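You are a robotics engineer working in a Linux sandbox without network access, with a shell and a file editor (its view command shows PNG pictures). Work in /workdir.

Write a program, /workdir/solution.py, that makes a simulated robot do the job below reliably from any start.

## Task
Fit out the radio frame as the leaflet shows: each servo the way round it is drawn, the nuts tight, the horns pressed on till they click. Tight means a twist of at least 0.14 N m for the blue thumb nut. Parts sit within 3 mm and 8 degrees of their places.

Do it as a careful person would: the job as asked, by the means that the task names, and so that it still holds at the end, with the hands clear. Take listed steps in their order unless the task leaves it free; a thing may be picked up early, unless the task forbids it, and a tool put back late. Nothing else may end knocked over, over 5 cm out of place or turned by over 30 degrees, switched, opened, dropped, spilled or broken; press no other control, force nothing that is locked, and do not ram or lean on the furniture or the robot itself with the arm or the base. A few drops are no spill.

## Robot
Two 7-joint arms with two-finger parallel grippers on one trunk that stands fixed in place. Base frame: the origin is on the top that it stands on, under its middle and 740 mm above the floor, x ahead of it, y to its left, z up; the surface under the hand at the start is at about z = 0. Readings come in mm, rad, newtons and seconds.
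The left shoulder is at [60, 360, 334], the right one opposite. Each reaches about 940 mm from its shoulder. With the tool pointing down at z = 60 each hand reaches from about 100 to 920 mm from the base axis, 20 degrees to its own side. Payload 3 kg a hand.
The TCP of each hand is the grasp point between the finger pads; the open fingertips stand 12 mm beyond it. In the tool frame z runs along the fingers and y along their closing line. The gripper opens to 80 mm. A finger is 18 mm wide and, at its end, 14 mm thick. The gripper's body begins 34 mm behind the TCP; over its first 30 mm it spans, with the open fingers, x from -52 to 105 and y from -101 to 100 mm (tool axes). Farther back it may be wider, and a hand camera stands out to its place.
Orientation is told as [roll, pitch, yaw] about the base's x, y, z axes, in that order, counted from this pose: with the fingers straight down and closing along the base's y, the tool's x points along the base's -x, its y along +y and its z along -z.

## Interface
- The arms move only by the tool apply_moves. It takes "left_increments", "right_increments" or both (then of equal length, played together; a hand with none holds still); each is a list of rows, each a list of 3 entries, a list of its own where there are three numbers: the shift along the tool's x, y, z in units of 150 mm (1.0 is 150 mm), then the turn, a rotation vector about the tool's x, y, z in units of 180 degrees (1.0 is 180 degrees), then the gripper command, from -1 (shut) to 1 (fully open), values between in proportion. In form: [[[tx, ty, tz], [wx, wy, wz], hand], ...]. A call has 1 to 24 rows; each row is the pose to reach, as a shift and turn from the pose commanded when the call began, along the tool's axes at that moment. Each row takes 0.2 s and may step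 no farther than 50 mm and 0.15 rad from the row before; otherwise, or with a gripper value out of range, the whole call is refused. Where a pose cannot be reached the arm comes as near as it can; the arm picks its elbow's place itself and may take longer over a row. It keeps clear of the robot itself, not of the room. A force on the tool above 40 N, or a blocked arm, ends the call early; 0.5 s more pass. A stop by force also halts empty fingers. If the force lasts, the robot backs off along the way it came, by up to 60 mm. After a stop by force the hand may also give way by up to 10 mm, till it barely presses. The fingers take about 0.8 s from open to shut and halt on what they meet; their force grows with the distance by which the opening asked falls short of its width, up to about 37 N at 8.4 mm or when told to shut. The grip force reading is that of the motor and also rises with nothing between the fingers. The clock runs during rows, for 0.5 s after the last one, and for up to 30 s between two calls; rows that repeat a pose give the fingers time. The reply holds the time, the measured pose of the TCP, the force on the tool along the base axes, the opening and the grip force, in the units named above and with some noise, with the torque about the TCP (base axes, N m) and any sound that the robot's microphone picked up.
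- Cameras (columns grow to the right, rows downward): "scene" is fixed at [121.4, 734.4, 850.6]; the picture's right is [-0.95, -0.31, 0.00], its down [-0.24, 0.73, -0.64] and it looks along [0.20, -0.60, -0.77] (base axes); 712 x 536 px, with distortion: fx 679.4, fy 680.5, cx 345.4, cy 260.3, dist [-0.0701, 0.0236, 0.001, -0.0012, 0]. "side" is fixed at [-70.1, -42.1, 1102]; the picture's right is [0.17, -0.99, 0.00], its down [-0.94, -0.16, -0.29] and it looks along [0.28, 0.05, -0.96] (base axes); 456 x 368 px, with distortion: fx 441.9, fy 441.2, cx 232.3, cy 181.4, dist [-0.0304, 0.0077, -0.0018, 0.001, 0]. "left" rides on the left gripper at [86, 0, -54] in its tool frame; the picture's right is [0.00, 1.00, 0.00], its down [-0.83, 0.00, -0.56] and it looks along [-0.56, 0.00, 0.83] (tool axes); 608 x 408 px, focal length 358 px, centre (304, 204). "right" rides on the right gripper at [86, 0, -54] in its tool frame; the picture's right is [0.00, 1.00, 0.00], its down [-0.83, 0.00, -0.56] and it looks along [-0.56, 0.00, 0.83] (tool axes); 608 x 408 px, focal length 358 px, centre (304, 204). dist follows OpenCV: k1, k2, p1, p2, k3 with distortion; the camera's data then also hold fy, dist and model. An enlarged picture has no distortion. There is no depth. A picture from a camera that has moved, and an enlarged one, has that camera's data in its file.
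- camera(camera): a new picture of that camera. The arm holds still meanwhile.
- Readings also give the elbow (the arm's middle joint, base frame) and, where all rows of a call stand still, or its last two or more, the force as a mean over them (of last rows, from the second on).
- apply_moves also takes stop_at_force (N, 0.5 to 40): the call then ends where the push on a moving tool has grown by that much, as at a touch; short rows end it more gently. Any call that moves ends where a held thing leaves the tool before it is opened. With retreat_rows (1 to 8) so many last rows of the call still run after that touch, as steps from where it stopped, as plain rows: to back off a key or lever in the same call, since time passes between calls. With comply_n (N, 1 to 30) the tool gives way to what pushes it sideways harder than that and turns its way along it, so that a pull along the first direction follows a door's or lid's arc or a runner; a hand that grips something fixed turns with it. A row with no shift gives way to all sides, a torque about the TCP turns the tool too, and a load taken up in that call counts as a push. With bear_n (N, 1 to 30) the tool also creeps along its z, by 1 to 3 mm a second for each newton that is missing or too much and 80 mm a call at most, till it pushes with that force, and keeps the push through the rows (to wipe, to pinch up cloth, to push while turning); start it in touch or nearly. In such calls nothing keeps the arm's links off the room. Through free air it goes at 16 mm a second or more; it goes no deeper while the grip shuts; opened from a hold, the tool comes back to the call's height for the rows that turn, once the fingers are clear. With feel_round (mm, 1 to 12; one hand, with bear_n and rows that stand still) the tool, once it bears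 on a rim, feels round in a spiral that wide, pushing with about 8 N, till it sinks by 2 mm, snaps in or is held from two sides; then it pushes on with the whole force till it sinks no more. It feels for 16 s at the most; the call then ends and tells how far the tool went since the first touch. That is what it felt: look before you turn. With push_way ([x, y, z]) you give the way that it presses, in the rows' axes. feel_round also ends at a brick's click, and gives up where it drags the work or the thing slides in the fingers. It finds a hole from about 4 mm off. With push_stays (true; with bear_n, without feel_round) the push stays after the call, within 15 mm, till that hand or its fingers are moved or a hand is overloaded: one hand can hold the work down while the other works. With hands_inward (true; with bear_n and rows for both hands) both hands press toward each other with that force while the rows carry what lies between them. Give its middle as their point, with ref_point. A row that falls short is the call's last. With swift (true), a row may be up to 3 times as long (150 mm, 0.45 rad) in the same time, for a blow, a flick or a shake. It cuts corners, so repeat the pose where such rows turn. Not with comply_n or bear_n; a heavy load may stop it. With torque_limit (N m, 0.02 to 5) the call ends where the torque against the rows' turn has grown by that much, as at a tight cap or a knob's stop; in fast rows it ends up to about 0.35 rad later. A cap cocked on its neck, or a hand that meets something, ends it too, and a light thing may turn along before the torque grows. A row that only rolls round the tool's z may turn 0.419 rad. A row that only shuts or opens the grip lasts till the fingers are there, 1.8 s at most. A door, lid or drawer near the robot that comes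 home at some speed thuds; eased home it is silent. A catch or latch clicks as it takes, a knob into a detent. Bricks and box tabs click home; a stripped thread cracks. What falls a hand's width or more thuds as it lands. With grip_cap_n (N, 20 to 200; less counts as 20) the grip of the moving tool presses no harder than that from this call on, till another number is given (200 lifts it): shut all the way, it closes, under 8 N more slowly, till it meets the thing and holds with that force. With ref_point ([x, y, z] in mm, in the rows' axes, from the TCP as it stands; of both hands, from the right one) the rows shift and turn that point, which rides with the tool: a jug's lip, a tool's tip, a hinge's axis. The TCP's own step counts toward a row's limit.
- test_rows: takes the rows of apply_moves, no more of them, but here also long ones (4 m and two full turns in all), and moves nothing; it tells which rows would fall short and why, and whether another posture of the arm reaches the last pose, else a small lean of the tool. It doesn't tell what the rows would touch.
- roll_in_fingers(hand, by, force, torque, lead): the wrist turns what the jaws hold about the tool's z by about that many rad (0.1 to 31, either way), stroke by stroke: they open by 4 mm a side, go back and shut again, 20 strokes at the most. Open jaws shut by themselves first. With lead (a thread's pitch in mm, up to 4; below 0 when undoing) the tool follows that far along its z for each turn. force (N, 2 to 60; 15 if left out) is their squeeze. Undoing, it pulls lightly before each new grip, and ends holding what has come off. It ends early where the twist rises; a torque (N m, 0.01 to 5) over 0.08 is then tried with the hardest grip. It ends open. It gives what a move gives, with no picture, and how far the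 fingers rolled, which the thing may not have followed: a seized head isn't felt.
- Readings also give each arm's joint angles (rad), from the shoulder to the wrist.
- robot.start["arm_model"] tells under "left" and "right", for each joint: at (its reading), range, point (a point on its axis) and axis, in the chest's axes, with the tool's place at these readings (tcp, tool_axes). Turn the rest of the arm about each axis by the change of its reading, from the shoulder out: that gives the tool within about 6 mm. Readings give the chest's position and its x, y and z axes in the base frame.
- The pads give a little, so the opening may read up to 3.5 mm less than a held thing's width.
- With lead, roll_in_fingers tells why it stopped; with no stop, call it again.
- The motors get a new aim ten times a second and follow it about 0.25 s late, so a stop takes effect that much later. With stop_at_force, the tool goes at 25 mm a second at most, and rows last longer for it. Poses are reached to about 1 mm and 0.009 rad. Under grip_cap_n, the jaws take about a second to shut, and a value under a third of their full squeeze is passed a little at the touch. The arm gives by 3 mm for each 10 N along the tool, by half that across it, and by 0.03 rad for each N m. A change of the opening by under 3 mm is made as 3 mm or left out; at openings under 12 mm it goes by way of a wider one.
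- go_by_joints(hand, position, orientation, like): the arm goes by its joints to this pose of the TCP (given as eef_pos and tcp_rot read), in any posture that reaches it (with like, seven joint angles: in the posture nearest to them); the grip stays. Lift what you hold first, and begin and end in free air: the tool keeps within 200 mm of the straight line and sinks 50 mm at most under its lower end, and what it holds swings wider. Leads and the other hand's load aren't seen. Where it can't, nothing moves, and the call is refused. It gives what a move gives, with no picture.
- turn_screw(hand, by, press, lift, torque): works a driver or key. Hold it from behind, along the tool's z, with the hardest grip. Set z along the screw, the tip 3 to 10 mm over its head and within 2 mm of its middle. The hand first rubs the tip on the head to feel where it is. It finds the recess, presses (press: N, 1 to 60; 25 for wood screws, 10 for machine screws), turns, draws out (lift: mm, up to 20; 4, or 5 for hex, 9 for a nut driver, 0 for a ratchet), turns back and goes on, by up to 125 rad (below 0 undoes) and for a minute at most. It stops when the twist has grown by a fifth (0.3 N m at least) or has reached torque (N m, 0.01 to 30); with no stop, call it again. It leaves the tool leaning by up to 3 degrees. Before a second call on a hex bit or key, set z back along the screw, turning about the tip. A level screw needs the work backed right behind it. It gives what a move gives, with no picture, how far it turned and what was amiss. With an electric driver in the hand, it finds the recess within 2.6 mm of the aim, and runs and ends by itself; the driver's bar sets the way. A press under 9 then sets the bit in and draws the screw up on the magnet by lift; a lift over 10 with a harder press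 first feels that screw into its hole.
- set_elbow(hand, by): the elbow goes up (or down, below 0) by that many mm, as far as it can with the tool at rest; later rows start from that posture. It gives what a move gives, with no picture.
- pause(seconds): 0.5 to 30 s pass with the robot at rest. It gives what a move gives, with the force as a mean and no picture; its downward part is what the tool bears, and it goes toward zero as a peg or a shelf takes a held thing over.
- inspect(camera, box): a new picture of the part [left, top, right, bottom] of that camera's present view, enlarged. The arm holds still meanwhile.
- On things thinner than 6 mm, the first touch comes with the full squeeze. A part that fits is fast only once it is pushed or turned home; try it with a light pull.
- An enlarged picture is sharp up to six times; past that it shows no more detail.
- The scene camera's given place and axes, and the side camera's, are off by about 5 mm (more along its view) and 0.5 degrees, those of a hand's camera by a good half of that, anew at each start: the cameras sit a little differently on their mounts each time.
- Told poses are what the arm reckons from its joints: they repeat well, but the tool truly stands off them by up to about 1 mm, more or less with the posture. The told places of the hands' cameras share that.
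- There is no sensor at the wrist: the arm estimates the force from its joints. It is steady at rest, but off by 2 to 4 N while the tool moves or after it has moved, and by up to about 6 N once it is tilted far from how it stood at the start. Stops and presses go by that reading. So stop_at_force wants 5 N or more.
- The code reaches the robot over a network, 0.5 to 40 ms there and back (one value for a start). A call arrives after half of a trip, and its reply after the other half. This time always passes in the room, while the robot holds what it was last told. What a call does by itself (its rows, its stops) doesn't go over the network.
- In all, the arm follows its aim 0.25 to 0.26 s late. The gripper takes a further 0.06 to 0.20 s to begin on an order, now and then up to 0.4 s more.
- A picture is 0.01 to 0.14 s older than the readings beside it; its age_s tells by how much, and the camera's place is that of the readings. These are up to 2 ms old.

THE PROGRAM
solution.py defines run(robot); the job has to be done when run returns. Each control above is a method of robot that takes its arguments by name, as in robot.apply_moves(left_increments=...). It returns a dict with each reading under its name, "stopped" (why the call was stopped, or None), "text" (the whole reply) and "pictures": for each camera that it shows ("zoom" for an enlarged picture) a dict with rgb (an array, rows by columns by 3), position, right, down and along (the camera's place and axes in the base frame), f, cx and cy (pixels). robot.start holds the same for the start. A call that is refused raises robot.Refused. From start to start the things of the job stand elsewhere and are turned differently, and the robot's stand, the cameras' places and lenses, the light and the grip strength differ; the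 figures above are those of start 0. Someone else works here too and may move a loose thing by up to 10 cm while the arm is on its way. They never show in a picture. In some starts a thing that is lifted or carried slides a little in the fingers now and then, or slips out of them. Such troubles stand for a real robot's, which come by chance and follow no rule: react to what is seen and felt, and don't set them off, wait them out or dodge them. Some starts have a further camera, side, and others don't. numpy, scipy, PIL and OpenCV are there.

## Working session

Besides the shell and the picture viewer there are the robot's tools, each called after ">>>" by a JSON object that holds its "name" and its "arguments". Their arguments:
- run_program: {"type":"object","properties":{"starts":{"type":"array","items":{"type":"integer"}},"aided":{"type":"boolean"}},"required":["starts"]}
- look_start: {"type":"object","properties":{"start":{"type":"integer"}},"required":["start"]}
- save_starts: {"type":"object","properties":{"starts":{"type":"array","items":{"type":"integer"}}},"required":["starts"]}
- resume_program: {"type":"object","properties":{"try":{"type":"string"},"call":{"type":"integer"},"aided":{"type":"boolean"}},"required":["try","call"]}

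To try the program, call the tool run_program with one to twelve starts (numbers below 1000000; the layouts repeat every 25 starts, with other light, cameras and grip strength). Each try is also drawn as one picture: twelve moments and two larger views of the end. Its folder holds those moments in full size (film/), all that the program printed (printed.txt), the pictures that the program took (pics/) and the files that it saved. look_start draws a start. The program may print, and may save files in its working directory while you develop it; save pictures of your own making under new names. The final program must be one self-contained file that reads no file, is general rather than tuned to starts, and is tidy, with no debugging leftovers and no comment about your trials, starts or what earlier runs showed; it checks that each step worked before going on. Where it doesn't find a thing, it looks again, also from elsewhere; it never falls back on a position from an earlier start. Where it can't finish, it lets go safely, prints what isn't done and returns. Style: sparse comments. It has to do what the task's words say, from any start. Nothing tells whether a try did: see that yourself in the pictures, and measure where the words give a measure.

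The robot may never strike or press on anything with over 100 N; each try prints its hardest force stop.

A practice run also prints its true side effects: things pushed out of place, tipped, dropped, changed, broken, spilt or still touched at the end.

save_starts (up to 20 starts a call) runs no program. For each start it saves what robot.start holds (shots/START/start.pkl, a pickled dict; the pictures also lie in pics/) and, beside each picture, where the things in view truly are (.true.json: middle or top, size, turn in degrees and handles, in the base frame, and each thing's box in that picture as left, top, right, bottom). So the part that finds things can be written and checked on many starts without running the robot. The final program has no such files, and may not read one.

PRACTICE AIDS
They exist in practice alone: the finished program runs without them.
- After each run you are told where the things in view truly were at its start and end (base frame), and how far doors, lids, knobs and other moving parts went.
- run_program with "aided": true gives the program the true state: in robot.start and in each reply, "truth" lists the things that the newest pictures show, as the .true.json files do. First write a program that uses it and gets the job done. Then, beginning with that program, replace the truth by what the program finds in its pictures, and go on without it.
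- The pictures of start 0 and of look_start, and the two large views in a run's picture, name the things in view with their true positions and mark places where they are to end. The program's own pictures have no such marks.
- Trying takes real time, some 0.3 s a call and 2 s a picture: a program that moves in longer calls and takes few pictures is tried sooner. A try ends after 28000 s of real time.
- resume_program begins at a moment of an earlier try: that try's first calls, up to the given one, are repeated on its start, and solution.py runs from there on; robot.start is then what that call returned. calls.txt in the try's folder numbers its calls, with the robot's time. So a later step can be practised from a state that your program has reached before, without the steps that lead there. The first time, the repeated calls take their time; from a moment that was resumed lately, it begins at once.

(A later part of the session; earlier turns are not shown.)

```bash
cd /workdir && cat src/f_bench.py src/g_plan.py
```

```text
# ---------------------------------------------------------------- finding things on the bench

FAR = 3000
TABLE = block((-FAR, FAR), (-FAR, FAR), (-100, 0))
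CLUTTER = block((-FAR, FAR), (-FAR, FAR), (-100, 70))
MAT = block((-140, 140), (-370, 370), (-30, 0))
BENCH_TOP = block((-340, 330), (-640, 660), (-30, 100))
PEG = [post(0, 0, 6, (-12, -.5))]
RACKS = [block((x - 5, x + 5), (-23, 23), (-12, -.5)) for x in (-55, 55)]
FRAME_SOLIDS = ([block((-50, 50), (-172, 165), (-40, 0)), block((-40, 40), (165, 226), (-40, 0)),
                 block((-27, 27), (RECEIVER_AT - 17, RECEIVER_AT + 17), (0, 6)),
                 block((-40, 40), (BATTERY_AT - 21, BATTERY_AT + 21), (0, 8)), post(0, WEIGHT_AT, 16, (0, 8))]
                + [post(x, y, 3, (0, 24)) for x, y in STUDS])


def surroundings(x, right, left):
    """The wall on the right, the next table on the left and the shelf above, as room to keep out of."""
    return [block((-FAR, FAR), (-FAR, right), (0, FAR)), block((-FAR, FAR), (left, FAR), (0, 120)),
            block((x, FAR), (-FAR, FAR), (700, FAR))]


class Part:
    def __init__(self, kind, T):
        self.kind, self.T, self.seat = kind, T, None

    @property
    def centre(self):
        return self.kind.centre(self.T)

    def solids(self):
        return self.kind.shape.placed(self.T)


class Bench:
    """What is known of the things in front of the robot, and the looks that find it out."""

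    def __init__(self, rig):
        self.rig = rig
        self.parts, self.stands, self.last_seen = [], [], []
        self.frame = self.mat = self.shaft_sides = None
        self.room = surroundings(300, -517, 520)
        self.leaflet = [block((450, FAR), (-FAR, FAR), (0, 130)), block((520, FAR), (-FAR, FAR), (0, 268))]
        self.whim, self.frame_lost = 0., False

    def fixed(self, without=None):
        solids = [TABLE] + self.stands
        if self.frame is not None:
            solids += [MAT.moved(self.mat)] + [solid.moved(self.frame) for solid in FRAME_SOLIDS]
        return solids + [s for p in self.parts if p.seat is not None and p is not without for s in p.solids()]

    def loose(self, without=None):
        solids = self.room + self.leaflet + self.rig.body
        return solids + [s for p in self.parts if p.seat is None and p is not without for s in p.solids()]

    def bounds(self):
        """What the arms keep clear of on their way from place to place."""
        return [CLUTTER] + self.room + self.leaflet

    def screens(self, point, without=None, radius=90):
        return [s for s in self.fixed(without)[1:] + self.loose(without) if s.distance(point) < radius]

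    def levels(self, point):
        inset = -MAT.moved(self.mat @ shift(z=15)).distance(np.r_[point[:2], MAT_TOP])
        return [0.] * int(inset < 14) + [MAT_TOP, STAND_TOP, FRAME_TOP] * int(inset > -5)

    def go(self, hand, q):
        self.rig.travel(hand, q, self.bounds())

    def best_posture(self, choices):
        """Of (cost, hand, tool pose) choices the easiest one, as (hand, tool pose, joints)."""
        rig, best = self.rig, (np.inf,)
        choices = [(cost + .6 * (hand != rig.active) + self.whim * rig.chance.random(), hand, T)
                   for cost, hand, T in choices]
        for cost, hand, T in sorted(choices, key=lambda choice: choice[0]):
            spheres = rig.hand_spheres(hand)
            if cost < best[0] and clearance(carry(T, spheres[:, :3]), spheres[:, 3], self.bounds() + rig.body) > 16:
                found = rig.posture(hand, T, self.bounds())
                if found and cost + found[0] < best[0]:
                    best = (cost + found[0], hand, T, found[1])
        if len(best) == 1:
            raise Trouble('no arm gets there')
        return best[1:]

    def vantage(self, point, distance, slants, hands=HANDS, yaws=range(0, 360, 30), unlike=(), without=None):
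        """Brings a camera to look at a point, at one of the slants from the vertical; returns its hand."""
        choices, screens = [], [s for s in self.screens(point, without, 300) if s.distance(point) > 12]
        for hand, yaw, slant, farther in itertools.product(hands, yaws, slants, (0, 60)):
            T = turn_z(yaw * DEG) @ turn_y((CAMERA_SLANT - slant) * DEG) @ DOWN
            camera = T @ self.rig.camera[hand]
            eye = point - (distance + farther) * camera[:3, 2]
            apart_by = min([np.arccos(camera[:3, 2] @ view.T[:3, 2] - 1e-9) for view in unlike] + [np.pi]) / DEG
            if apart_by > 22:
                hidden = any(solid.hides(point[None], eye, 6)[0] for solid in screens)
                cost = .15 * slants.index(slant) + farther / 100 + 3 * hidden + 1.5 * ramp(apart_by, 45, 22)
                choices.append((cost, hand, shift(*eye - camera[:3, 3]) @ T))
        hand, _, q = self.best_posture(choices)
        self.go(hand, q)
        return hand

    # -- the mat, the frame and the leaflet

    def take_stock(self):
        self.rig.choose_parking(self.bounds())
        views = self.persist(self.overview)
        for hand in HANDS:
            self.persist(self.calibrate, hand)
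            for view in views[hand]:
                view.T = view.tool @ self.rig.camera[hand]
        self.spot_mat(views['left'] + views['right'], self.frame)
        self.persist(self.read_leaflet)
        self.search(KIT)

    def persist(self, step, *arguments):
        """Tries a look again, from other places, if it fails."""
        for whim in (0., 1., 2., 3.):
            self.whim = whim
            try:
                return step(*arguments)
            except Trouble as trouble:
                reason = trouble
            finally:
                self.whim = 0.
        raise reason

    def overview(self):
        rig, views = self.rig, {}
        for hand, side in (('right', -1), ('left', 1)):
            views[hand] = [rig.look(self.vantage(np.array([310., side * y, 0]), 430, (0, 12, 24), [hand],
                                                 range(-60, 61, 30))) for y in (310, 70)]
            white = np.float32(white_of(views[hand]))
            rig.white[hand] = rig.white[hand] * white
            for view in views[hand]:
                view.rgb, view.cache = view.rgb / white, {}
        frame = self.spot_frame(views['left'] + views['right'])
        self.spot_mat(views['left'] + views['right'], frame)
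        x, y = self.mat[:2, 3]
        self.frame, self.room = frame, surroundings(x + 10, y - 665, y + 665)
        self.leaflet = [solid.moved(shift(x - 300)) for solid in self.leaflet]
        rig.choose_parking(self.bounds())
        return views

    def spot_mat(self, views, frame):
        mats = [T for T in footprint(views, 'green', MAT_TOP) if apart(T, frame)[0] < 250]
        if not mats:
            raise Trouble('the mat is not to be seen')
        self.mat = mats[0] @ turn_z(np.pi * (mats[0][0, 0] < 0))

    def spot_frame(self, views):
        found = []
        for patch, way in itertools.product(footprint(views, 'wood', FRAME_TOP), (0, np.pi)):
            T = patch @ turn_z(way) @ shift(y=-27)
            view = max(views, key=lambda v: v.sees(carry(T, FRAME.edges[:, :3])).sum())
            poses = [T @ turn_z(angle * DEG) for angle in range(-8, 9, 2)]
            T = fit(FRAME, sweep(FRAME, np.zeros(3), poses, [view], 130, 3.)[0][1], [view], (6, 4, 2, 1.5), LEVEL)
            found.append((edge_share(FRAME, T, view), T))
        share, T = max(found, key=lambda entry: entry[0], default=(0, None))
        if share < .45:
            raise Trouble('the radio frame is not to be seen')
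        return T

    def move_frame(self, T):
        for part in self.parts:
            if part.seat is not None:
                part.T = T @ inv(self.frame) @ part.T
        self.frame = T

    def find_frame(self):
        self.move_frame(self.spot_frame([self.rig.look(self.vantage(self.frame[:3, 3], 400, (0, 12, 24)))]))
        self.frame_lost = False

    def track_frame(self, views, screens=()):
        """Follows a small slide of the frame; returns its pose as this camera sees it."""
        screens = [*screens, *(s for p in self.parts if p.seat is not None for s in p.solids())]
        T = fit(FRAME, self.frame, views, (5, 3.5, 2, 1), LEVEL, screens=screens)
        seen = fit(FRAME, T, views, (1, .8, .6), (1, 1, .3, .002, .002, .002), screens=screens)
        if edge_share(FRAME, seen, views[0], screens) < .5:
            self.frame_lost = True
            raise Trouble('the radio frame has moved')
        self.move_frame(shift(*T[:2, 3], FRAME_TOP) @ turn_z(heading(T)))
        return seen

    def calibrate(self, hand):
        rig, views = self.rig, []
        shoulder = rig.arms[hand].shoulder
        point = min(carry(self.frame, np.outer(np.arange(-80, 141, 20), Y)),
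                    key=lambda p: abs(norm((p - shoulder)[:2]) - 430))
        outward = np.arctan2(*(point - shoulder)[1::-1]) / DEG
        for yaw, slant in ((-90, 24), (0, 0), (0, 24), (0, 44), (90, 24)):
            self.vantage(point, 190, (slant, slant - 8, slant + 8), [hand], outward + yaw + np.array([0, -10, 10]))
            views.append(rig.look(hand))
        start = fit(FRAME, self.frame, views, (12, 8, 5), LEVEL)
        mount, T = calibrate(FRAME, start, views, (8, 5, 3, 2, 1, .8))
        if min(edge_share(FRAME, fit(FRAME, T, [view], (1,), LEVEL), view) for view in views) < .6:
            raise Trouble('the radio frame does not look as it should')
        rig.camera[hand], self.frame = mount, shift(*T[:2, 3], FRAME_TOP) @ turn_z(heading(T))

    def read_leaflet(self):
        """Finds the leaflet behind the mat, and from its plan view on which side each servo's shaft goes."""
        behind = self.mat @ shift(170, 0, -MAT_TOP)
        hand = self.vantage(carry(behind @ SHEET, (110, 0, 0)), 440, (44, 52, 36), yaws=(0, -15, 15))
        view = self.rig.look(hand)
        poses = [behind @ shift(0, y) @ turn_z(yaw * DEG) @ SHEET for y in range(-160, 161, 40) for yaw in range(-6, 7, 2)]
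        fits = [fit(LEAFLET, T, [view], (10, 6, 4, 2), LEVEL)
                for _, T in sweep(LEAFLET, 150 * X, poses, [view], 50, 2.5)[:4]]
        sheet = max(fits, key=lambda T: edge_share(LEAFLET, T, view))
        self.shaft_sides = shaft_sides(self.rig.look(hand, carry(sheet, PLAN_AT), 95), sheet)
        self.leaflet = [block((-2, 299), (-212, 212), (-130, 2)).moved(sheet)]

    # -- the loose parts

    def missing(self, kinds):
        return [kind for kind in kinds if sum(part.kind is kind for part in self.parts) < KIT[kind]]

    def forget(self, part):
        self.parts.remove(part)
        self.last_seen = [np.r_[part.centre[:2], MAT_TOP]]

    def search(self, kinds):
        """Looks over the bench, and again from elsewhere, until all parts of these kinds are found."""
        near = carry(self.mat, [(-10, -300, 0), (0, -60, 0), (-110, 130, 0), (-10, 340, 0)])
        far = carry(self.mat, [(-120, 520, 0), (120, 520, 0), (-190, 0, 0), (110, -480, 0), (-110, -480, 0)])
        here = self.last_seen[0] if self.last_seen else self.rig.tool(self.rig.active)[:3, 3]
        near, far = (sorted(spots, key=lambda spot: norm(spot - here)) for spots in (near, far))
        looks = ([(spot, 330, (0, 12, 24), True) for spot in self.last_seen]
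                 + [(spot, 420, (0, 12, 24), bool(self.last_seen)) for spot in near + far]
                 + [(spot, 330, (34, 44, 24), True) for spot in self.last_seen + near + far])
        self.last_seen = []
        for spot, distance, slants, thorough in looks:
            if not self.missing(kinds):
                return
            try:
                self.scan(self.vantage(spot, distance, slants), distance, thorough)
            except Trouble:
                continue

    def scan(self, hand, distance, thorough):
        whole = self.rig.look(hand)
        frame = [solid.moved(self.frame) for solid in FRAME_SOLIDS]
        known = [solid for part in self.parts for solid in part.solids()]
        blobs = whole.blobs(distance, self.rig.body + self.leaflet + known + ([] if thorough else frame))
        for clue in ('red', 'blue', 'yellow', 'white', 'black'):
            kinds, misses = [kind for kind in KIT if kind.clue == clue], 0
            size = max(kind.radius for kind in kinds)
            for uv in blobs[clue]:
                spot = whole.on_level(uv, FRAME_TOP + 10)
                if min(solid.distance(spot) for solid in frame) > 11:
                    spot = whole.on_level(uv, 22)
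                if misses > 2 + 2 * thorough or not self.missing(kinds):
                    break
                if BENCH_TOP.moved(self.mat).distance(spot) > 0 or whole.covered(uv[None], known, 3.)[0]:
                    continue
                view = self.rig.look(hand, spot, 3.2 * size)
                view.screens += [solid for solid in known if solid.distance(spot) < 2 * size + 30]
                found = [(kind, *kind.recognise([view], spot, max(kind.radius, 16), self.levels(spot), (), tumbled))
                         for kind in kinds for tumbled in {False, thorough}]
                kind, T, score = max(found, key=lambda entry: entry[2])
                shown = view.sees(carry(T, kind.skin[:, :3])).mean()
                if score > .45 and shown > (.6 if thorough else .9) and self.missing([kind]):
                    self.parts.append(Part(kind, T))
                    known += self.parts[-1].solids()
                else:
                    misses += 1

    def measure(self, part, hands):
        """Fixes a part's pose from two sides."""
        kind, views = part.kind, []
        for _ in range(2):
            hand = self.vantage(part.centre, max(195, 160 + kind.radius), (34, 44, 24, 10), hands,
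                                unlike=views, without=part)
            views.append(self.rig.look(hand, part.centre, 2 * kind.radius + 36))
        levels, screens = self.levels(part.centre), self.screens(part.centre, part)
        T, score = kind.recognise(views, part.centre, 20, levels, screens)
        if score < .62:
            T, score = max((T, score), kind.recognise(views, part.centre, 20, levels, screens, True),
                           key=lambda entry: entry[1])
        if score < .42 or min(likeness(kind.shape, T, [view], screens) for view in views) < .3:
            self.forget(part)
            raise Trouble(f'the {kind.name} is not where it was')
        part.T = T
        if abs(kind.bottom(T) - STAND_TOP) < .5:
            under = shift(*part.centre[:2], STAND_TOP) @ turn_z(heading(T))
            self.stands += [solid.moved(under) for solid in (PEG if kind.round else RACKS)]


def shaft_sides(view, sheet):
    """Reads the plan view: its nuts give the scale, its battery the nose, and its horns the shafts."""
    x, y = np.meshgrid(np.arange(-30, 30, .25), np.arange(-55, 55, .25), indexing='ij')
    grid = np.stack([x, y, 0 * x], -1) + PLAN_AT

    def colour(points):
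        return sample(view.blurred(1), view.project(carry(sheet, points)))

    picture = colour(grid)
    paper = np.median(picture.reshape(-1, 3), 0)
    hue, saturation = hue_and_saturation(picture * paper.mean() / paper)
    blue = np.uint8((np.abs(hue) > 145 * DEG) & (saturation > .15))
    count, _, stats, middles = cv2.connectedComponentsWithStats(cv2.morphologyEx(blue, cv2.MORPH_CLOSE, np.ones((3, 3))))
    largest = 1 + np.argsort(-stats[1:, cv2.CC_STAT_AREA])[:4]
    if count < 5 or stats[largest, cv2.CC_STAT_AREA].min() < 50:
        raise Trouble('the plan on the leaflet is not to be seen')
    nuts = grid[0, 0] + .25 * np.c_[middles[largest, ::-1], np.zeros(4)]
    middle = nuts.mean(0)
    scale = np.abs(nuts - middle).mean(0) / (*STUDS[-1], 1)

    def drawn(x, y):
        return colour(middle + scale * (np.array([x, y, 0]) + 3 * rot(2, np.arange(6))[:, :, 0])).mean(0)

    greenness = [end[1] / end[0] for end in (drawn(0, BATTERY_AT), drawn(0, -BATTERY_AT))]
    nose = 1 if greenness[0] > greenness[1] else -1
    light = {y: np.log(drawn(16 * nose, y * nose).sum() / drawn(-16 * nose, y * nose).sum()) for y in SLOTS}
    if abs(scale[0] / scale[1] - 1) > .2 or min(map(abs, light.values())) < .3:
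        raise Trouble('the plan on the leaflet cannot be read')
    return {y: int(np.sign(value)) for y, value in light.items()}


# ---------------------------------------------------------------- planning how to move a part

SPARE = 9.
CRUISE = 90.
MOVE_COST = 3.


def headroom(tool, low):
    """The shift that lifts a tool, square to its closing line, from a low point to above the clutter."""
    way = unit(UP - tool[2, 1] * tool[:3, 1])
    return shift(*way * max(32., CRUISE - low) / way[2])


def crowding(tools, opening, fixed, loose):
    """The cost of coming down to each tool pose past the solids; infinite where the hand would touch."""
    spheres = np.vstack([PALM + (0, 0, 0, 1.5), finger_spheres(opening)])
    centres, cost = spread(tools, spheres), np.zeros(len(tools))
    for rise in (0, 14, 32, 55):
        alive = np.flatnonzero(np.isfinite(cost))
        if len(alive):
            tight, wide = (clearance(centres[alive] + rise * UP, spheres[:, 3], solids) for solids in (fixed, loose))
            cost[alive] = np.maximum(cost[alive], np.where(
                (tight > .6) & (wide > 2.5), .4 * ramp(tight, 4, 0) + ramp(wide, 14, 2), np.inf))
    return cost


class Stop:
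    """A pose at which a part may be taken or left, and what each grasp costs there."""

    def __init__(self, bench, part, T, extra=0., fine=False):
        self.bench, self.part, self.kind, self.T, self.fine = bench, part, part.kind, T, fine
        nod, roll, plumb = np.moveaxis(T[2, :3] @ self.kind.grasps[..., :3, :3], -1, 0)
        tilt = np.arccos(np.clip(-plumb, -1, 1))
        self.costs = extra + self.kind.costs / 2 + (tilt / (45 * DEG)) ** 2 * (3 if fine else .8) + fine * tilt
        self.costs[(tilt > 77 * DEG) | (nod < (-.3 if fine else -.72)) | (np.abs(roll) > .49)] = np.inf
        self.screened = False

    def screen(self):
        fixed, loose = self.bench.fixed(self.part), self.bench.loose(self.part)
        for width in np.unique(self.kind.widths):
            chosen = np.isfinite(self.costs) & (self.kind.widths == width)
            self.costs[chosen] += crowding(self.T @ self.kind.grasps[chosen], min(width + SPARE, 80), fixed, loose)
        self.screened = True

    def reach(self, hand, grasp):
        """The easiest way for a hand to make this grasp here, as (cost, tool pose, posture above it)."""
        rig, bounds, best = self.bench.rig, self.bench.bounds(), (np.inf, None, None)
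        for turn in np.argsort(self.costs[:, grasp]):
            if self.costs[turn, grasp] >= best[0]:
                break
            tool = self.T @ self.kind.grasps[turn, grasp]
            down = rig.posture(hand, tool, [solid.moved(shift(z=-18)) for solid in bounds[:1]] + bounds[1:], READY, .05)
            low = min(self.kind.bottom(self.T), tool[2, 3] - 20)
            above = down and rig.posture(hand, headroom(tool, low) @ tool, bounds, down[1], 1.5)
            if above and np.abs(above[1] - down[1]).max() < .55:
                cost = self.costs[turn, grasp] + down[0] + self.bench.whim * rig.chance.random()
                best = min(best, (cost, tool, above[1]), key=lambda entry: entry[0])
        return best


def staging_stops(bench, part):
    """Poses on free ground in which a part may be put down to be taken anew."""
    kind, solids = part.kind, bench.fixed(part)[1:] + bench.loose(part)
    solids = [solid for solid in solids if solid.T[2, 3] + solid.half[2] > MAT_TOP + 1]
    a, b = MAT.half[:2] - kind.radius - 8
    spots = carry(bench.mat, [(x, y, 0) for x in (-a, -a / 3, a / 3, a) for y in (-b, -260, -140, 0, 140, 260, b)])
    room = clearance(spots[:, None] + 12 * UP, np.array([kind.radius]), solids)
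    reach = np.array([norm((spots - arm.shoulder)[:, :2]) for arm in bench.rig.arms.values()])
    extras = .3 * ramp(room, 60, 10) + np.abs(reach - 520).min(0) / 1000
    return [Stop(bench, part, kind.tidy(shift(z=MAT_TOP - kind.bottom(T)) @ T), extra + .4 * (T[2, 2] < .9))
            for spot, extra in zip(spots[room > 12], extras[room > 12])
            if abs(carry(inv(bench.mat), spot)[1]) <= b + 1 for T in kind.attitudes(spot, kind.ups, 8)]


def cheapest_chain(costs, most):
    """The cheapest moves (from, to, column) that lead from row 0 of the costs to row 1."""
    arrival, trail, best = np.r_[0, np.full(len(costs) - 1, np.inf)].astype(np.float32), [], (np.inf, 0)
    while len(trail) < most and arrival.min() + MOVE_COST + costs[1].min() < best[0]:
        taken = arrival[:, None] + costs
        left = taken.min(0) + costs
        trail.append((taken, left))
        arrival = left.min(1) + MOVE_COST
        best = min(best, (arrival[1], len(trail)))
        arrival[:2] = np.inf
    chain, end = [], 1
    for taken, left in trail[:best[1]][::-1]:
        column = left[end].argmin()
        chain.insert(0, (taken[:, column].argmin(), end, column))
        end = chain[0][0]
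    return best[0], chain


class Move:
    """One pick and place: the hand, its grasp, and tool pose and posture at both ends."""

    def __init__(self, cost, hand, grasp, take, leave, stop):
        self.cost, self.hand, self.grasp, self.target, self.final = cost, hand, grasp, stop.T, stop.fine
        self.width = stop.kind.widths[grasp]
        (self.take_tool, self.take_posture), (self.leave_tool, self.leave_posture) = take, leave


def plan(bench, part, seat, most=5):
    """The first move of the cheapest way from a part's pose to its seat, or None.

    Costs start as guesses; only those on the chain that is cheapest so far are worked out.
    """
    stops = [Stop(bench, part, part.T), Stop(bench, part, bench.frame @ seat, fine=True)]
    stops += staging_stops(bench, part) if most > 1 else []
    count, known = len(part.kind.widths), {}
    costs = np.float32([np.tile(stop.costs.min(0), 2) + .5 for stop in stops])
    guessed = np.ones(costs.shape, bool)
    turned = part.kind.grasps[0, :, :3, :3].reshape(count, 9)
    for _ in range(3000):
        total, chain = cheapest_chain(costs, most)
        if not chain:
            return None
        doubtful = [(row, column) for *rows, column in chain for row in rows if guessed[row, column]]
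        if not doubtful:
            start, end, column = chain[0]
            return Move(total, HANDS[column // count], column % count, known[start, column], known[end, column], stops[end])
        unscreened = {row for row, _ in doubtful if not stops[row].screened}
        for row in unscreened:
            stops[row].screen()
            costs[row] = np.tile(stops[row].costs.min(0), 2) + .5 + bench.whim / 2
        for row, column in [] if unscreened else doubtful:
            side, grasp = divmod(column, count)
            cost, *known[row, column] = stops[row].reach(HANDS[side], grasp)
            alike = np.flatnonzero(turned @ turned[grasp] > 2.9) + side * count
            costs[row, alike] += guessed[row, alike] * np.clip(cost - costs[row, column], 0, 3)
            costs[row, column], guessed[row, column] = cost, False
        costs[[not stop.screened for stop in stops]] += .01
    return None


def way_out(bench, part, move):
    """A move that puts a held part down on free ground instead."""
    best = (np.inf, None)
    for stop in sorted(staging_stops(bench, part), key=lambda stop: stop.costs[:, move.grasp].min()):
        if stop.costs[:, move.grasp].min() + .4 < best[0]:
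            stop.screen()
            cost, *leave = stop.reach(move.hand, move.grasp)
            if cost < best[0]:
                best = (cost, Move(cost, move.hand, move.grasp, leave, leave, stop))
    take = (move.take_tool, move.take_posture)
    return best[1] or Move(0, move.hand, move.grasp, take, take, Stop(bench, part, part.T))
```

```bash
cd /workdir && cat src/h_job.py; cat dev/dbg.py; cat dev/build.sh dev/log.sh
```

```text
# ---------------------------------------------------------------- the job

NUT_LOOSE, NUT_TIGHT, PITCH = 15.5, 10.1, .8
HORN_LOOSE, HORN_HEIGHT = 14.1, 9.
STROKE, STROKE_START = 4.6, 1.5
TIGHT_TORQUE = .17


class Job:
    def __init__(self, robot):
        self.rig = Rig(robot)
        self.bench = Bench(self.rig)
        self.carried = self.held = None

    def steps(self):
        """The leaflet's steps in order, as a kind of part and its seat on the frame."""
        sides = self.bench.shaft_sides
        return ([(SERVO, shift(0, y, -SERVO.entry) @ turn_z(np.pi * (sides[y] < 0))) for y in SLOTS]
                + [(BAR, shift(x, 0, 2.4) @ turn_z(np.pi / 2)) for x in (-27, 27)]
                + [(NUT, shift(x, y, NUT_LOOSE)) for x, y in STUDS]
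                + [(HORN, shift(SHAFT_AT * sides[y], y, HORN_LOOSE)) for y in SLOTS]
                + [(RECEIVER, shift(y=RECEIVER_AT)), (BATTERY, shift(y=BATTERY_AT)), (WEIGHT, shift(y=WEIGHT_AT))])

    def run(self):
        left = [kind.name for kind, count in KIT.items() for _ in range(count)]
        try:
            self.draw_back()
            self.bench.take_stock()
            for kind, seat in self.steps():
                self.install(kind, seat)
                left.remove(kind.name)
            print('The radio frame is fitted out.')
        except Trouble as trouble:
            print(f'Not done: {", ".join(left)} ({trouble}).')
        try:
            self.free_hand()
            for hand in HANDS:
                self.rig.park(hand, self.bench.bounds())
        except Trouble as trouble:
            print(f'The arms are not parked ({trouble}).')

    def draw_back(self):
        for hand in HANDS:
            x, _, z = self.rig.tool(hand)[:3, 3]
            self.rig.line(hand, shift(z=max(320 - z, 0)) @ self.rig.aim[hand], 40)
            self.rig.line(hand, shift(x=min(430 - x, 0)) @ self.rig.aim[hand], 40)

    def install(self, kind, seat):
        bench, part, failures = self.bench, None, []
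        self.rig.sounds = ''
        for _ in range(24):
            bench.whim = min(.4 * len(failures), 1.5)
            try:
                self.recover()
                if part not in bench.parts:
                    part = self.choose(kind, seat)
                bench.measure(part, HANDS)
                if not self.sits(part, seat):
                    move = plan(bench, part, seat, 1)
                    move = move if move and move.cost < 8 else plan(bench, part, seat)
                    if move is None:
                        raise Trouble(f'no hand can bring the {kind.name} to its place')
                    self.pick(part, move)
                    self.put(part, move, seat)
                    if not move.final:
                        continue
                if kind is NUT:
                    self.tighten(part, seat)
                elif kind is HORN:
                    self.press(part)
                part.seat = seat
                return
            except Trouble as trouble:
                failures.append(trouble)
                if len(failures) == 9:
                    raise
        raise Trouble(f'the {kind.name} does not get to its place')

    def choose(self, kind, seat):
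        bench = self.bench
        bench.search([kind])
        parts = [part for part in bench.parts if part.kind is kind and part.seat is None]
        if not parts:
            raise Trouble(f'no {kind.name} is to be found')
        return min(parts, key=lambda part: getattr(plan(bench, part, seat, 1), 'cost', 99) - 200 * (
            norm(part.centre - carry(bench.frame @ seat, kind.middle)) < 20))

    def sits(self, part, seat):
        home = self.bench.frame @ seat
        if part.kind is NUT:
            home = shift(z=np.clip(part.T[2, 3] - home[2, 3], NUT_TIGHT - NUT_LOOSE, 1)) @ home
        return part.kind.mismatch(part.T, home) < 2.2

    # -- picking and placing

    def close_look(self, hand, kind, T):
        return self.rig.look(hand, kind.centre(T), min(2 * kind.radius + 24, 999 if kind is BAR else 100))

    def sight(self, hand, part, play=LEVEL):
        """The part's pose as it shows from where the hand is; it has to be about where it is thought to be."""
        kind, view = part.kind, self.close_look(hand, part.kind, part.T)
        screens = self.bench.screens(part.centre, part)
        T = fit(kind.shape, part.T, [view], (3, 2, 1.2, .8, .5), play, screens=screens)
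        if likeness(kind.shape, T, [view], screens) < .35 or kind.mismatch(T, part.T) > 3.5:
            raise Trouble(f'the {kind.name} has moved')
        return T

    def lower(self, hand, goal, stride=5., force=7):
        """Moves gently to a pose; returns by how much a touch made it stop short."""
        self.rig.line(hand, goal, stride, stop_at_force=force)
        return self.rig.tool(hand)[2, 3] - goal[2, 3]

    def check_grip(self, move, kind):
        if not -4 < self.rig.gap(move.hand) - move.width < 2:
            raise Trouble(f'the {kind.name} is not in the fingers')

    def pick(self, part, move):
        rig, hand, kind = self.rig, move.hand, part.kind
        self.bench.go(hand, move.take_posture)
        T = self.sight(hand, part)
        tool, part.T = T @ inv(part.T) @ move.take_tool, T
        above = headroom(tool, min(kind.bottom(T), tool[2, 3] - 20)) @ tool
        rig.opening[hand] = min(move.width + SPARE, 80)
        rig.line(hand, above)
        if self.lower(hand, tool) > 2.5:
            raise Trouble(f'the fingers met something beside the {kind.name}')
        rig.grip(hand, 0)
        self.check_grip(move, kind)
        self.carried, self.held = (part, move), inv(rig.tool(hand)) @ part.T
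        skin = kind.skin[::len(kind.skin) // 40]
        rig.load[hand] = np.c_[carry(self.held, skin[:, :3]), skin[:, 3] + 2]
        if rig.line(hand, above, 5, stop_at_force=14)['stopped']:
            raise Trouble(f'the {kind.name} does not come free')
        self.check_grip(move, kind)

    def sight_load(self, part, hand):
        """Finds how the part sits in the fingers now; it may have slid between them."""
        kind, tool = part.kind, self.rig.tool(hand)
        view, axes = self.close_look(hand, kind, tool @ self.held), tool[:3, :3]

        def from_start(slide):
            T = fit(kind.shape, tool @ slide @ self.held, [view], (2.5, 1.5, 1, .7, .5), (3, 1, 3, .005, .1, .01), axes)
            return edge_share(kind.shape, T, view), T

        share, T = from_start(np.eye(4))
        if share < .62:
            slides = [shift(x, 0, z + 7) @ turn_y(angle) @ shift(z=-7)
                      for x in (-4, 0, 4) for z in (0, 4, 8) for angle in (-.3, -.12, 0, .12, .3)]
            share, T = max((share + .08, T), *map(from_start, slides), key=lambda entry: entry[0])
        if share < .4:
            raise Trouble(f'the {kind.name} sits awry in the fingers')
        if abs(rotvec(inv(tool) @ T @ inv(self.held))[1]) < .8 / kind.radius:
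            T = fit(kind.shape, shift(*kind.centre(T) - kind.centre(tool @ self.held)) @ tool @ self.held, [view],
                    (1, .7, .5), (1, 1, .03, .002, 2e-4, .01), axes)
        self.held = kind.twin(inv(tool) @ T, self.held)
        return view

    def sight_seat(self, part, hand, seat):
        """Looks at the held part and at the frame; returns the pose in which the part will sit."""
        bench, close = self.bench, self.sight_load(part, hand)
        load = part.kind.shape.placed(self.rig.tool(hand) @ self.held)
        seen = bench.track_frame([self.rig.look(hand), close], load)
        home = pose((bench.frame @ seat)[:3, :3], carry(seen, seat[:3, 3] + part.kind.entry * UP) - part.kind.entry * UP)
        if part.kind is HORN:
            servo = min((p for p in bench.parts if p.kind is SERVO), key=lambda p: norm(p.centre - home[:3, 3]))
            T = fit(SERVO.shape, seen @ servo.seat, [close], (1.2, .8, .5), (1, 1, .02, 2e-4, 2e-4, .01),
                    screens=load + bench.screens(servo.centre, servo))
            home[:2, 3] = carry(T, SHAFT_AT * X + 43 * Z)[:2]
        return home

    def put(self, part, move, seat):
        self.bench.go(move.hand, move.leave_posture)
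        self.check_grip(move, part.kind)
        if move.final:
            self.insert(part, move, seat)
            self.let_go(part, move)
            part.T = self.sight(move.hand, part, (1, 1, 1, .02, .02, .02))
            if not self.sits(part, seat):
                raise Trouble(f'the {part.kind.name} does not sit in its place')
        else:
            self.set_down(part, move)

    def set_down(self, part, move):
        hand, goal = move.hand, move.leave_tool
        try:
            self.sight_load(part, hand)
            upright = part.kind.twin(move.target, goal @ self.held) @ inv(self.held)
            self.approach(part, move, upright, 12)
            goal = upright
        except Trouble:
            self.check_grip(move, part.kind)
        self.lower(hand, shift(z=-3) @ goal, 2, 6)
        self.let_go(part, move)

    def approach(self, part, move, goal, height):
        rig, hand = self.rig, move.hand
        if not np.isfinite(crowding(shift(z=1.5)[None] @ goal, min(move.width + SPARE - 2, 80),
                                    self.bench.fixed(part), [])[0]):
            raise Trouble(f'the {part.kind.name} has slid too far in the fingers')
        rig.line(hand, shift(z=max(rig.aim[hand][2, 3] - goal[2, 3], height)) @ goal)
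        if self.lower(hand, shift(z=height) @ goal) > 2.5:
            raise Trouble(f'something is in the way of the {part.kind.name}')

    def insert(self, part, move, seat):
        rig, hand, kind = self.rig, move.hand, part.kind
        like, enough = move.leave_tool @ self.held, min(kind.entry / 2, 2.2)
        home = self.sight_seat(part, hand, seat)
        for _ in range(3):
            self.approach(part, move, kind.twin(home, like) @ inv(self.held), kind.entry + 9)
            home = self.sight_seat(part, hand, seat)
            goal = kind.twin(home, like) @ inv(self.held)
            self.lower(hand, shift(z=kind.entry + 2) @ goal, 1)
            if self.lower(hand, shift(z=-2) @ goal, 1.2, 6) - 2 > enough:
                rig.rows(hand, [np.eye(4)] * 2, bear_n=8, feel_round=2.5, push_way=(-goal[2, :3]).tolist())
                self.lower(hand, shift(z=goal[2, 3] - 2 - rig.aim[hand][2, 3]) @ rig.aim[hand], 1.2, 6)
            self.check_grip(move, kind)
            if rig.tool(hand)[2, 3] - goal[2, 3] < enough:
                return
        raise Trouble(f'the {kind.name} does not go in')

    def let_go(self, part, move):
        part.T = self.rig.tool(move.hand) @ self.held
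        self.rig.grip(move.hand, min(move.width + SPARE - 1, 80))
        self.carried, self.rig.load[move.hand] = None, NO_LOAD
        self.rise(move.hand)

    def rise(self, hand):
        """Lifts an empty hand clear of everything and opens it."""
        rig = self.rig
        if rig.gap(hand) > rig.opening[hand] + 3:
            rig.grip(hand, min(rig.gap(hand) + SPARE, 80))
        if rig.aim[hand][2, 3] < CRUISE + 15:
            rig.line(hand, headroom(rig.aim[hand], rig.aim[hand][2, 3] - 35) @ rig.aim[hand], 12)
        if rig.opening[hand] < 80:
            rig.grip(hand, 80)

    def free_hand(self):
        """Gets the hand empty and clear after a failed step."""
        rig, hand = self.rig, self.rig.active
        if self.carried:
            part, move = self.carried
            if rig.grip(hand, 0) < 2:
                self.let_go(part, move)
                self.bench.forget(part)
            else:
                rig.line(hand, headroom(rig.aim[hand], part.kind.bottom(rig.aim[hand] @ self.held)) @ rig.aim[hand], 8)
                self.put(part, way_out(self.bench, part, move), None)
        elif hand:
            self.rise(hand)

    def recover(self):
        self.free_hand()
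        if self.bench.frame_lost:
            self.bench.find_frame()

    # -- fastening

    def stand_over(self, part, height, opening, roll=None):
        """Brings a plumb hand above a round part; returns it with its tool pose at that height on the part."""
        bench = self.bench
        tools = np.array([shift(*part.T[:3, 3] + height * UP) @ turn_z(yaw * DEG) @ DOWN for yaw in range(0, 360, 30)])
        costs = crowding(tools, opening, bench.fixed(part), bench.loose(part))
        hand, above, q = bench.best_posture([(cost, hand, shift(z=40) @ tool)
                                             for cost, tool in zip(costs, tools) for hand in HANDS if cost < np.inf])
        if roll is not None:
            above, q = above @ turn_z(q[6] - roll), np.r_[q[:6], roll]
        bench.go(hand, q)
        return hand, above

    def tighten(self, part, seat):
        """Spins a nut down with long strokes of the wrist, then pulls it up to its torque."""
        rig, grip_at, wide = self.rig, 16., 30.
        for _ in range(3):
            hand, above = self.stand_over(part, grip_at, wide, STROKE_START)
            part.T = self.sight(hand, part, (2, 2, .1, 2e-4, 2e-4, 2e-4))
            tool = pose(above[:3, :3], part.T[:3, 3] + grip_at * UP)
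            rig.opening[hand] = wide
            if self.lower(hand, tool, 3) > 2:
                raise Trouble('the fingers met something beside the thumb nut')
            feed = PITCH * STROKE / (2 * np.pi)
            for _ in range(min(int((part.T[2, 3] - FRAME_TOP - NUT_TIGHT - .3) / feed), 8)):
                rig.grip(hand, 0)
                self.roll(hand, STROKE, feed)
                rig.grip(hand, wide)
                self.roll(hand, -STROKE)
            reply = rig.call('roll_in_fingers', hand=hand, by=14, lead=PITCH, torque=TIGHT_TORQUE)
            rig.aim[hand] = rig.tool(hand)
            tight = 'torque' in (reply['stopped'] or '')
            part.T = shift(*rig.tool(hand)[:2, 3], FRAME_TOP + NUT_TIGHT)
            self.rise(hand)
            self.bench.track_frame([rig.look(hand)], part.solids())
            part.T = self.sight(hand, part, (2, 2, 2, 2e-4, 2e-4, 2e-4))
            if tight and self.sits(part, seat) and part.T[2, 3] < FRAME_TOP + NUT_TIGHT + 1.5:
                return
        raise Trouble('the thumb nut does not get tight')

    def roll(self, hand, angle, feed=0.):
        shares = np.linspace(0, 1, int(abs(angle) / .4) + 2)[1:]
        reply = self.rig.rows(hand, [shift(z=feed * share) @ turn_z(angle * share) for share in shares])
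        if reply['stopped']:
            self.rig.grip(hand, self.rig.gap(hand) + SPARE)
            raise Trouble(reply['stopped'])

    def press(self, part):
        """Presses a horn home with the shut fingertips."""
        rig = self.rig
        hand, above = self.stand_over(part, HORN_HEIGHT + FINGERTIP, 0)
        tool = pose(above[:3, :3], part.T[:3, 3] + (HORN_HEIGHT + FINGERTIP) * UP)
        rig.grip(hand, 0)
        self.lower(hand, shift(z=4) @ tool)
        self.lower(hand, shift(z=-10) @ tool, 1.2, 20)
        if 'snap' not in rig.sounds:
            rig.rows(hand, [np.eye(4)] * 8, bear_n=29)
        self.rise(hand)
        if 'snap' not in rig.sounds:
            raise Trouble('the servo horn did not click')


def run(robot):
    Job(robot).run()


# ---- debug layer
import pickle, builtins, time, sys, io, traceback
np.set_printoptions(precision=2,suppress=True,linewidth=200)
class D: n=0; t=0; log=None; rec=[]; states={}; truth=[]; t0=time.time(); job=None; live=True
def log(*a): builtins.print(f'[{D.n} {D.t:.0f}]',*a,file=D.log or sys.stdout,flush=True)
KEYS={SERVO:'standard',BATTERY:'battery',RECEIVER:'yellow',HORN:'horn',NUT:'nut',WEIGHT:'weight',BAR:'bar'}
def tell(kind,T):
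    c=kind.centre(T); s=f'{kind.name} {c.round(1)} h{heading(T)/DEG:.1f} l{lean(T)/DEG:.1f}'
    tr=[t for t in D.truth if KEYS[kind] in t['name']]
    if tr:
        t=min(tr,key=lambda t:norm(c-t['centre'])); s+=f' ERR {(c-t["centre"]).round(1)} y{t["yaw"]:.0f} t{t["tilt"]}'
    return s
class Pk(pickle.Pickler):
    def persistent_id(s,o):
        if isinstance(o,Kind): return o.name
        if o is D.job.rig.robot: return 'robot'
        if isinstance(o,type) and o.__name__ in ('Job','Rig','Bench','Part','Solid','Arm','Move','Stop'): return 'class '+o.__name__
def unpickle(data,robot):
    class U(pickle.Unpickler):
        def persistent_load(s,k): return robot if k=='robot' else globals()[k[6:]] if k.startswith('class ') else [K for K in KIT if K.name==k][0]
    return U(io.BytesIO(data)).load()
class Recorder:
    def __init__(s,robot): s.robot=robot; s.start=robot.start; s.Refused=robot.Refused
    def __getattr__(s,name):
        def f(**k):
            D.n+=1
            try: r=getattr(s.robot,name)(**k)
            except s.Refused as e: D.rec.append((name,k,str(e))); log('REFUSED',name,e,k if name=='go_by_joints' else ''); raise
            D.t=r.get('t',D.t)
            if r.get('truth'): D.truth=r['truth']
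            D.rec.append((name,k,{a:({c:{x:y for x,y in p.items() if x!='rgb'} for c,p in b.items()} if a=='pictures' else b) for a,b in r.items() if a!='text'}))
            h=k.get('hand') or ('left' if 'left_increments' in k else 'right')
            if r.get('stopped') or r.get('heard') or name=='roll_in_fingers' or 'bear_n' in k:
                log('    ',name,{a:b for a,b in k.items() if 'incr' not in a and a not in('like','orientation','position','push_way','hand')},r[h+'_eef_pos'],'F',r[h+'_ft_force'],'g',r[h+'_finger_gap'],{a:b for a,b in r.items() if not a.startswith(('left','right','chest','head','stopped in')) and a not in('t','text','pictures','truth') and b})
            return r
        return f
def trace(owner,name,after=None,before=None):
    get=(lambda:globals()[name]) if owner is None else (lambda:getattr(owner,name)); f=get()
    def g(*a,**k):
        if before: before(*a,**k)
        r=f(*a,**k)
        if after: after(r,*a,**k)
        return r
    globals().__setitem__(name,g) if owner is None else setattr(owner,name,g)
def _tr(s,*a): Exception.__init__(s,*a); log('TROUBLE',*a,'@',' '.join(f.name for f in traceback.extract_stack()[-7:-1] if f.name!='g'),'last',D.last)
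Trouble.__init__=_tr; D.last=None
def _inst(job,kind,seat):
    D.job=job; b=io.BytesIO(); Pk(b).dump(job); D.states[D.n]=b.getvalue(); log('=====',kind.name,seat[:3,3],f'real {time.time()-D.t0:.0f} cpu {time.process_time():.0f}'); save()
def save():
    if D.live: pickle.dump(dict(start=D.start,rec=D.rec,states=D.states,first=D.first),open('rec.pkl','wb'))
trace(Job,'install',before=_inst)
trace(None,'edge_share',lambda r,*a,**k:setattr(D,'last',f'e{r:.2f}'))
trace(None,'likeness',lambda r,*a,**k:setattr(D,'last',f'{D.last} k{r:.2f}'))
trace(Kind,'recognise',lambda r,K,vs,c,sp,lv,sc=(),tumbled=False:(r[1]>.3 or len(vs)>1) and log('  rec',len(vs),'T'*tumbled,f'{r[1]:.2f}',tell(K,r[0])))
trace(Bench,'scan',lambda r,b,h,d,th:log('scan',h,th,b.rig.tool(h)[:3,3],'missing',[k.name for k in b.missing(KIT)]))
trace(Bench,'overview',lambda r,b:log('overview',b.mat[:3,3],heading(b.mat)/DEG,b.frame[:3,3],b.rig.white))
trace(Bench,'calibrate',lambda r,b,h:log('cal',h,b.rig.camera[h][:3,3],b.frame[:3,3],f'{heading(b.frame)/DEG:.2f}',D.last))
trace(Bench,'read_leaflet',lambda r,b:log('leaflet',b.shaft_sides,b.leaflet[0].T[:3,3],'mat',b.mat[:3,3],heading(b.mat)/DEG))
trace(Bench,'track_frame',lambda r,b,*a:log('  frame',r[:3,3],f'{heading(r)/DEG:.2f}',D.last))
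trace(Job,'pick',before=lambda j,p,m:log('PICK',m.hand,f'w{m.width:.0f} tilt {180-lean(m.take_tool)/DEG:.0f}/{180-lean(m.leave_tool)/DEG:.0f} cost {m.cost:.1f}',m.final,m.take_tool[:3,3],m.leave_tool[:3,3]),after=lambda r,j,p,m:log('  gap',j.rig.gap(m.hand)))
trace(Job,'sight',lambda r,j,h,p,*a:log('  sight',tell(p.kind,r),'d',(r-p.T)[:3,3],D.last))
trace(Job,'sight_load',before=lambda j,p,h:setattr(D,'held',j.held),after=lambda r,j,p,h:log('  load d',p.kind.centre(j.held)-p.kind.centre(D.held),'rot',(rotvec(j.held@inv(D.held))/DEG).round(1),D.last))
trace(Job,'let_go',before=lambda j,p,m:log('  letgo',tell(p.kind,j.rig.tool(m.hand)@j.held)))
def run(robot):
    D.log=open('log.txt','w'); D.start=robot.start; D.first=0
    try:
        if 'RESUME' in globals():
            D.n=D.first=RESUME[0]; job=unpickle(RESUME[1],Recorder(robot)); resume(job)
        else: Job(Recorder(robot)).run()
    except Exception: log(traceback.format_exc()); raise
    finally: log('END real',time.time()-D.t0,'cpu',time.process_time()); save()
def resume(job):
    steps=job.steps()[sum(p.seat is not None for p in job.bench.parts):][:globals().get('STEPS',99)]
    Job.steps=lambda s:steps; Job.draw_back=Bench.take_stock=lambda s:None; job.run()
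#!/bin/bash
cd /workdir; cat src/[a-z]_*.py > dev/sol.py; cat dev/sol.py "$@" > solution.py
#!/bin/bash
sed -e 's/; the commanded pose now lies on the row.s line, as far along as the tool got//' -e 's/the force on the tool changed by as much as was asked/FORCE/' -e 's/np.float64//g' /workdir/runs/$1*/log.txt
```

```bash
cd /workdir && ls runs/022_start4 runs/022_start4/pics | head -80; ls runs/022_start4/pics | wc -l; du -sh runs/022_start4; df -h /workdir; cat dev/rp.py dev/s1.py
```

```text
runs/022_start4:
calls.txt
film
film.png
log.txt
pics
printed.txt
rec.pkl
solution.py

runs/022_start4/pics:
000_left.json
000_left.png
000_right.json
000_right.png
000_scene.json
000_scene.png
000_side.json
000_side.png
009_right.json
009_right.png
012_right.json
012_right.png
015_left.json
015_left.png
018_left.json
018_left.png
023_left.json
023_left.png
025_left.json
025_left.png
027_left.json
027_left.png
030_left.json
030_left.png
032_left.json
032_left.png
039_right.json
039_right.png
041_right.json
041_right.png
043_right.json
043_right.png
046_right.json
046_right.png
048_right.json
048_right.png
051_right.json
051_right.png
052_zoom.json
052_zoom.png
054_right.json
054_right.png
055_zoom.json
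055_zoom.png
056_zoom.json
056_zoom.png
057_zoom.json
057_zoom.png
058_zoom.json
058_zoom.png
059_zoom.json
059_zoom.png
060_zoom.json
060_zoom.png
061_zoom.json
061_zoom.png
062_zoom.json
062_zoom.png
063_zoom.json
063_zoom.png
065_zoom.json
065_zoom.png
066_zoom.json
066_zoom.png
067_zoom.json
067_zoom.png
068_zoom.json
068_zoom.png
069_zoom.json
374
85M	runs/022_start4
Filesystem      Size  Used Avail Use% Mounted on
/dev/vda        252G  2.4G   79G   3% /
# offline replay of a recorded run: from rp import *; replay('022_start0', from_call, to_call)
import sys,glob,pickle,cv2,types
from dv import *
import sol as S
exec(open('/workdir/dev/dbg.py').read(),S.__dict__)
from sol import *
class End(BaseException): pass
class Replay:
    class Refused(Exception): pass
    def __init__(s,folder,upto): s.folder=folder; s.data=pickle.load(open(folder+'/rec.pkl','rb')); s.start=s.data['start']; s.upto=upto
    def __getattr__(s,name):
        def f(**k):
            i=D.n-1-s.data['first']
            if D.n>s.upto or i>=len(s.data['rec']): raise End()
            n,a,r=s.data['rec'][i]
            if n!=name: print('DIVERGED',D.n,n,name); raise End()
            if isinstance(r,str): raise s.Refused(r)
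            no=D.n-sum(isinstance(x[2],str) for x in s.data['rec'][:i])*REFUSED_UNCOUNTED
            for c,p in r.get('pictures',{}).items():
                p['rgb']=cv2.imread(glob.glob(f'{s.folder}/pics/{no:03d}_*.png')[0])[:,:,::-1].copy()
            return r
        return f
REFUSED_UNCOUNTED=1
VIEWS={}
trace(Rig,'look',lambda r,*a,**k:VIEWS.__setitem__(D.n,r))
def replay(run,first=0,upto=10**9):
    R=Replay(glob.glob(f'/workdir/runs/{run}')[0],upto); D.live=False; D.n=0
    try:
        ns=[n for n in R.data['states'] if n<=first]
        if ns: D.n=max(ns); D.job=unpickle(R.data['states'][D.n],Recorder(R)); o=Job.steps,Job.draw_back,Bench.take_stock
        else: D.job=Job(Recorder(R))
        try: resume(D.job) if ns else D.job.run()
        finally:
            if ns: Job.steps,Job.draw_back,Bench.take_stock=o
    except End: pass
    return D.job
def show(ims,cols=3,name='a'): cv2.imwrite(f'/workdir/v/{name}.png',mont(ims,cols))
from rp import *
ims=[]
def after(r,v,dist,masks):
    im=np.clip(v.rgb[:,:,::-1]*1.2,0,255).astype(np.uint8).copy()
    for c,uv in r.items():
        if c in('black','white','red','blue','yellow','lime'):
            for i,u in enumerate(uv): cv2.putText(im,c[0]+c[-1]+str(i),tuple(map(int,u)),0,.4,(255,0,255),1)
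    cv2.putText(im,str(D.n),(5,15),0,.5,(0,255,255)); ims.append(im)
trace(View,'blobs',after); D.log=open('/dev/null','w')
replay(sys.argv[1],int(sys.argv[2]),int(sys.argv[3])); show(ims[:6],3)
```

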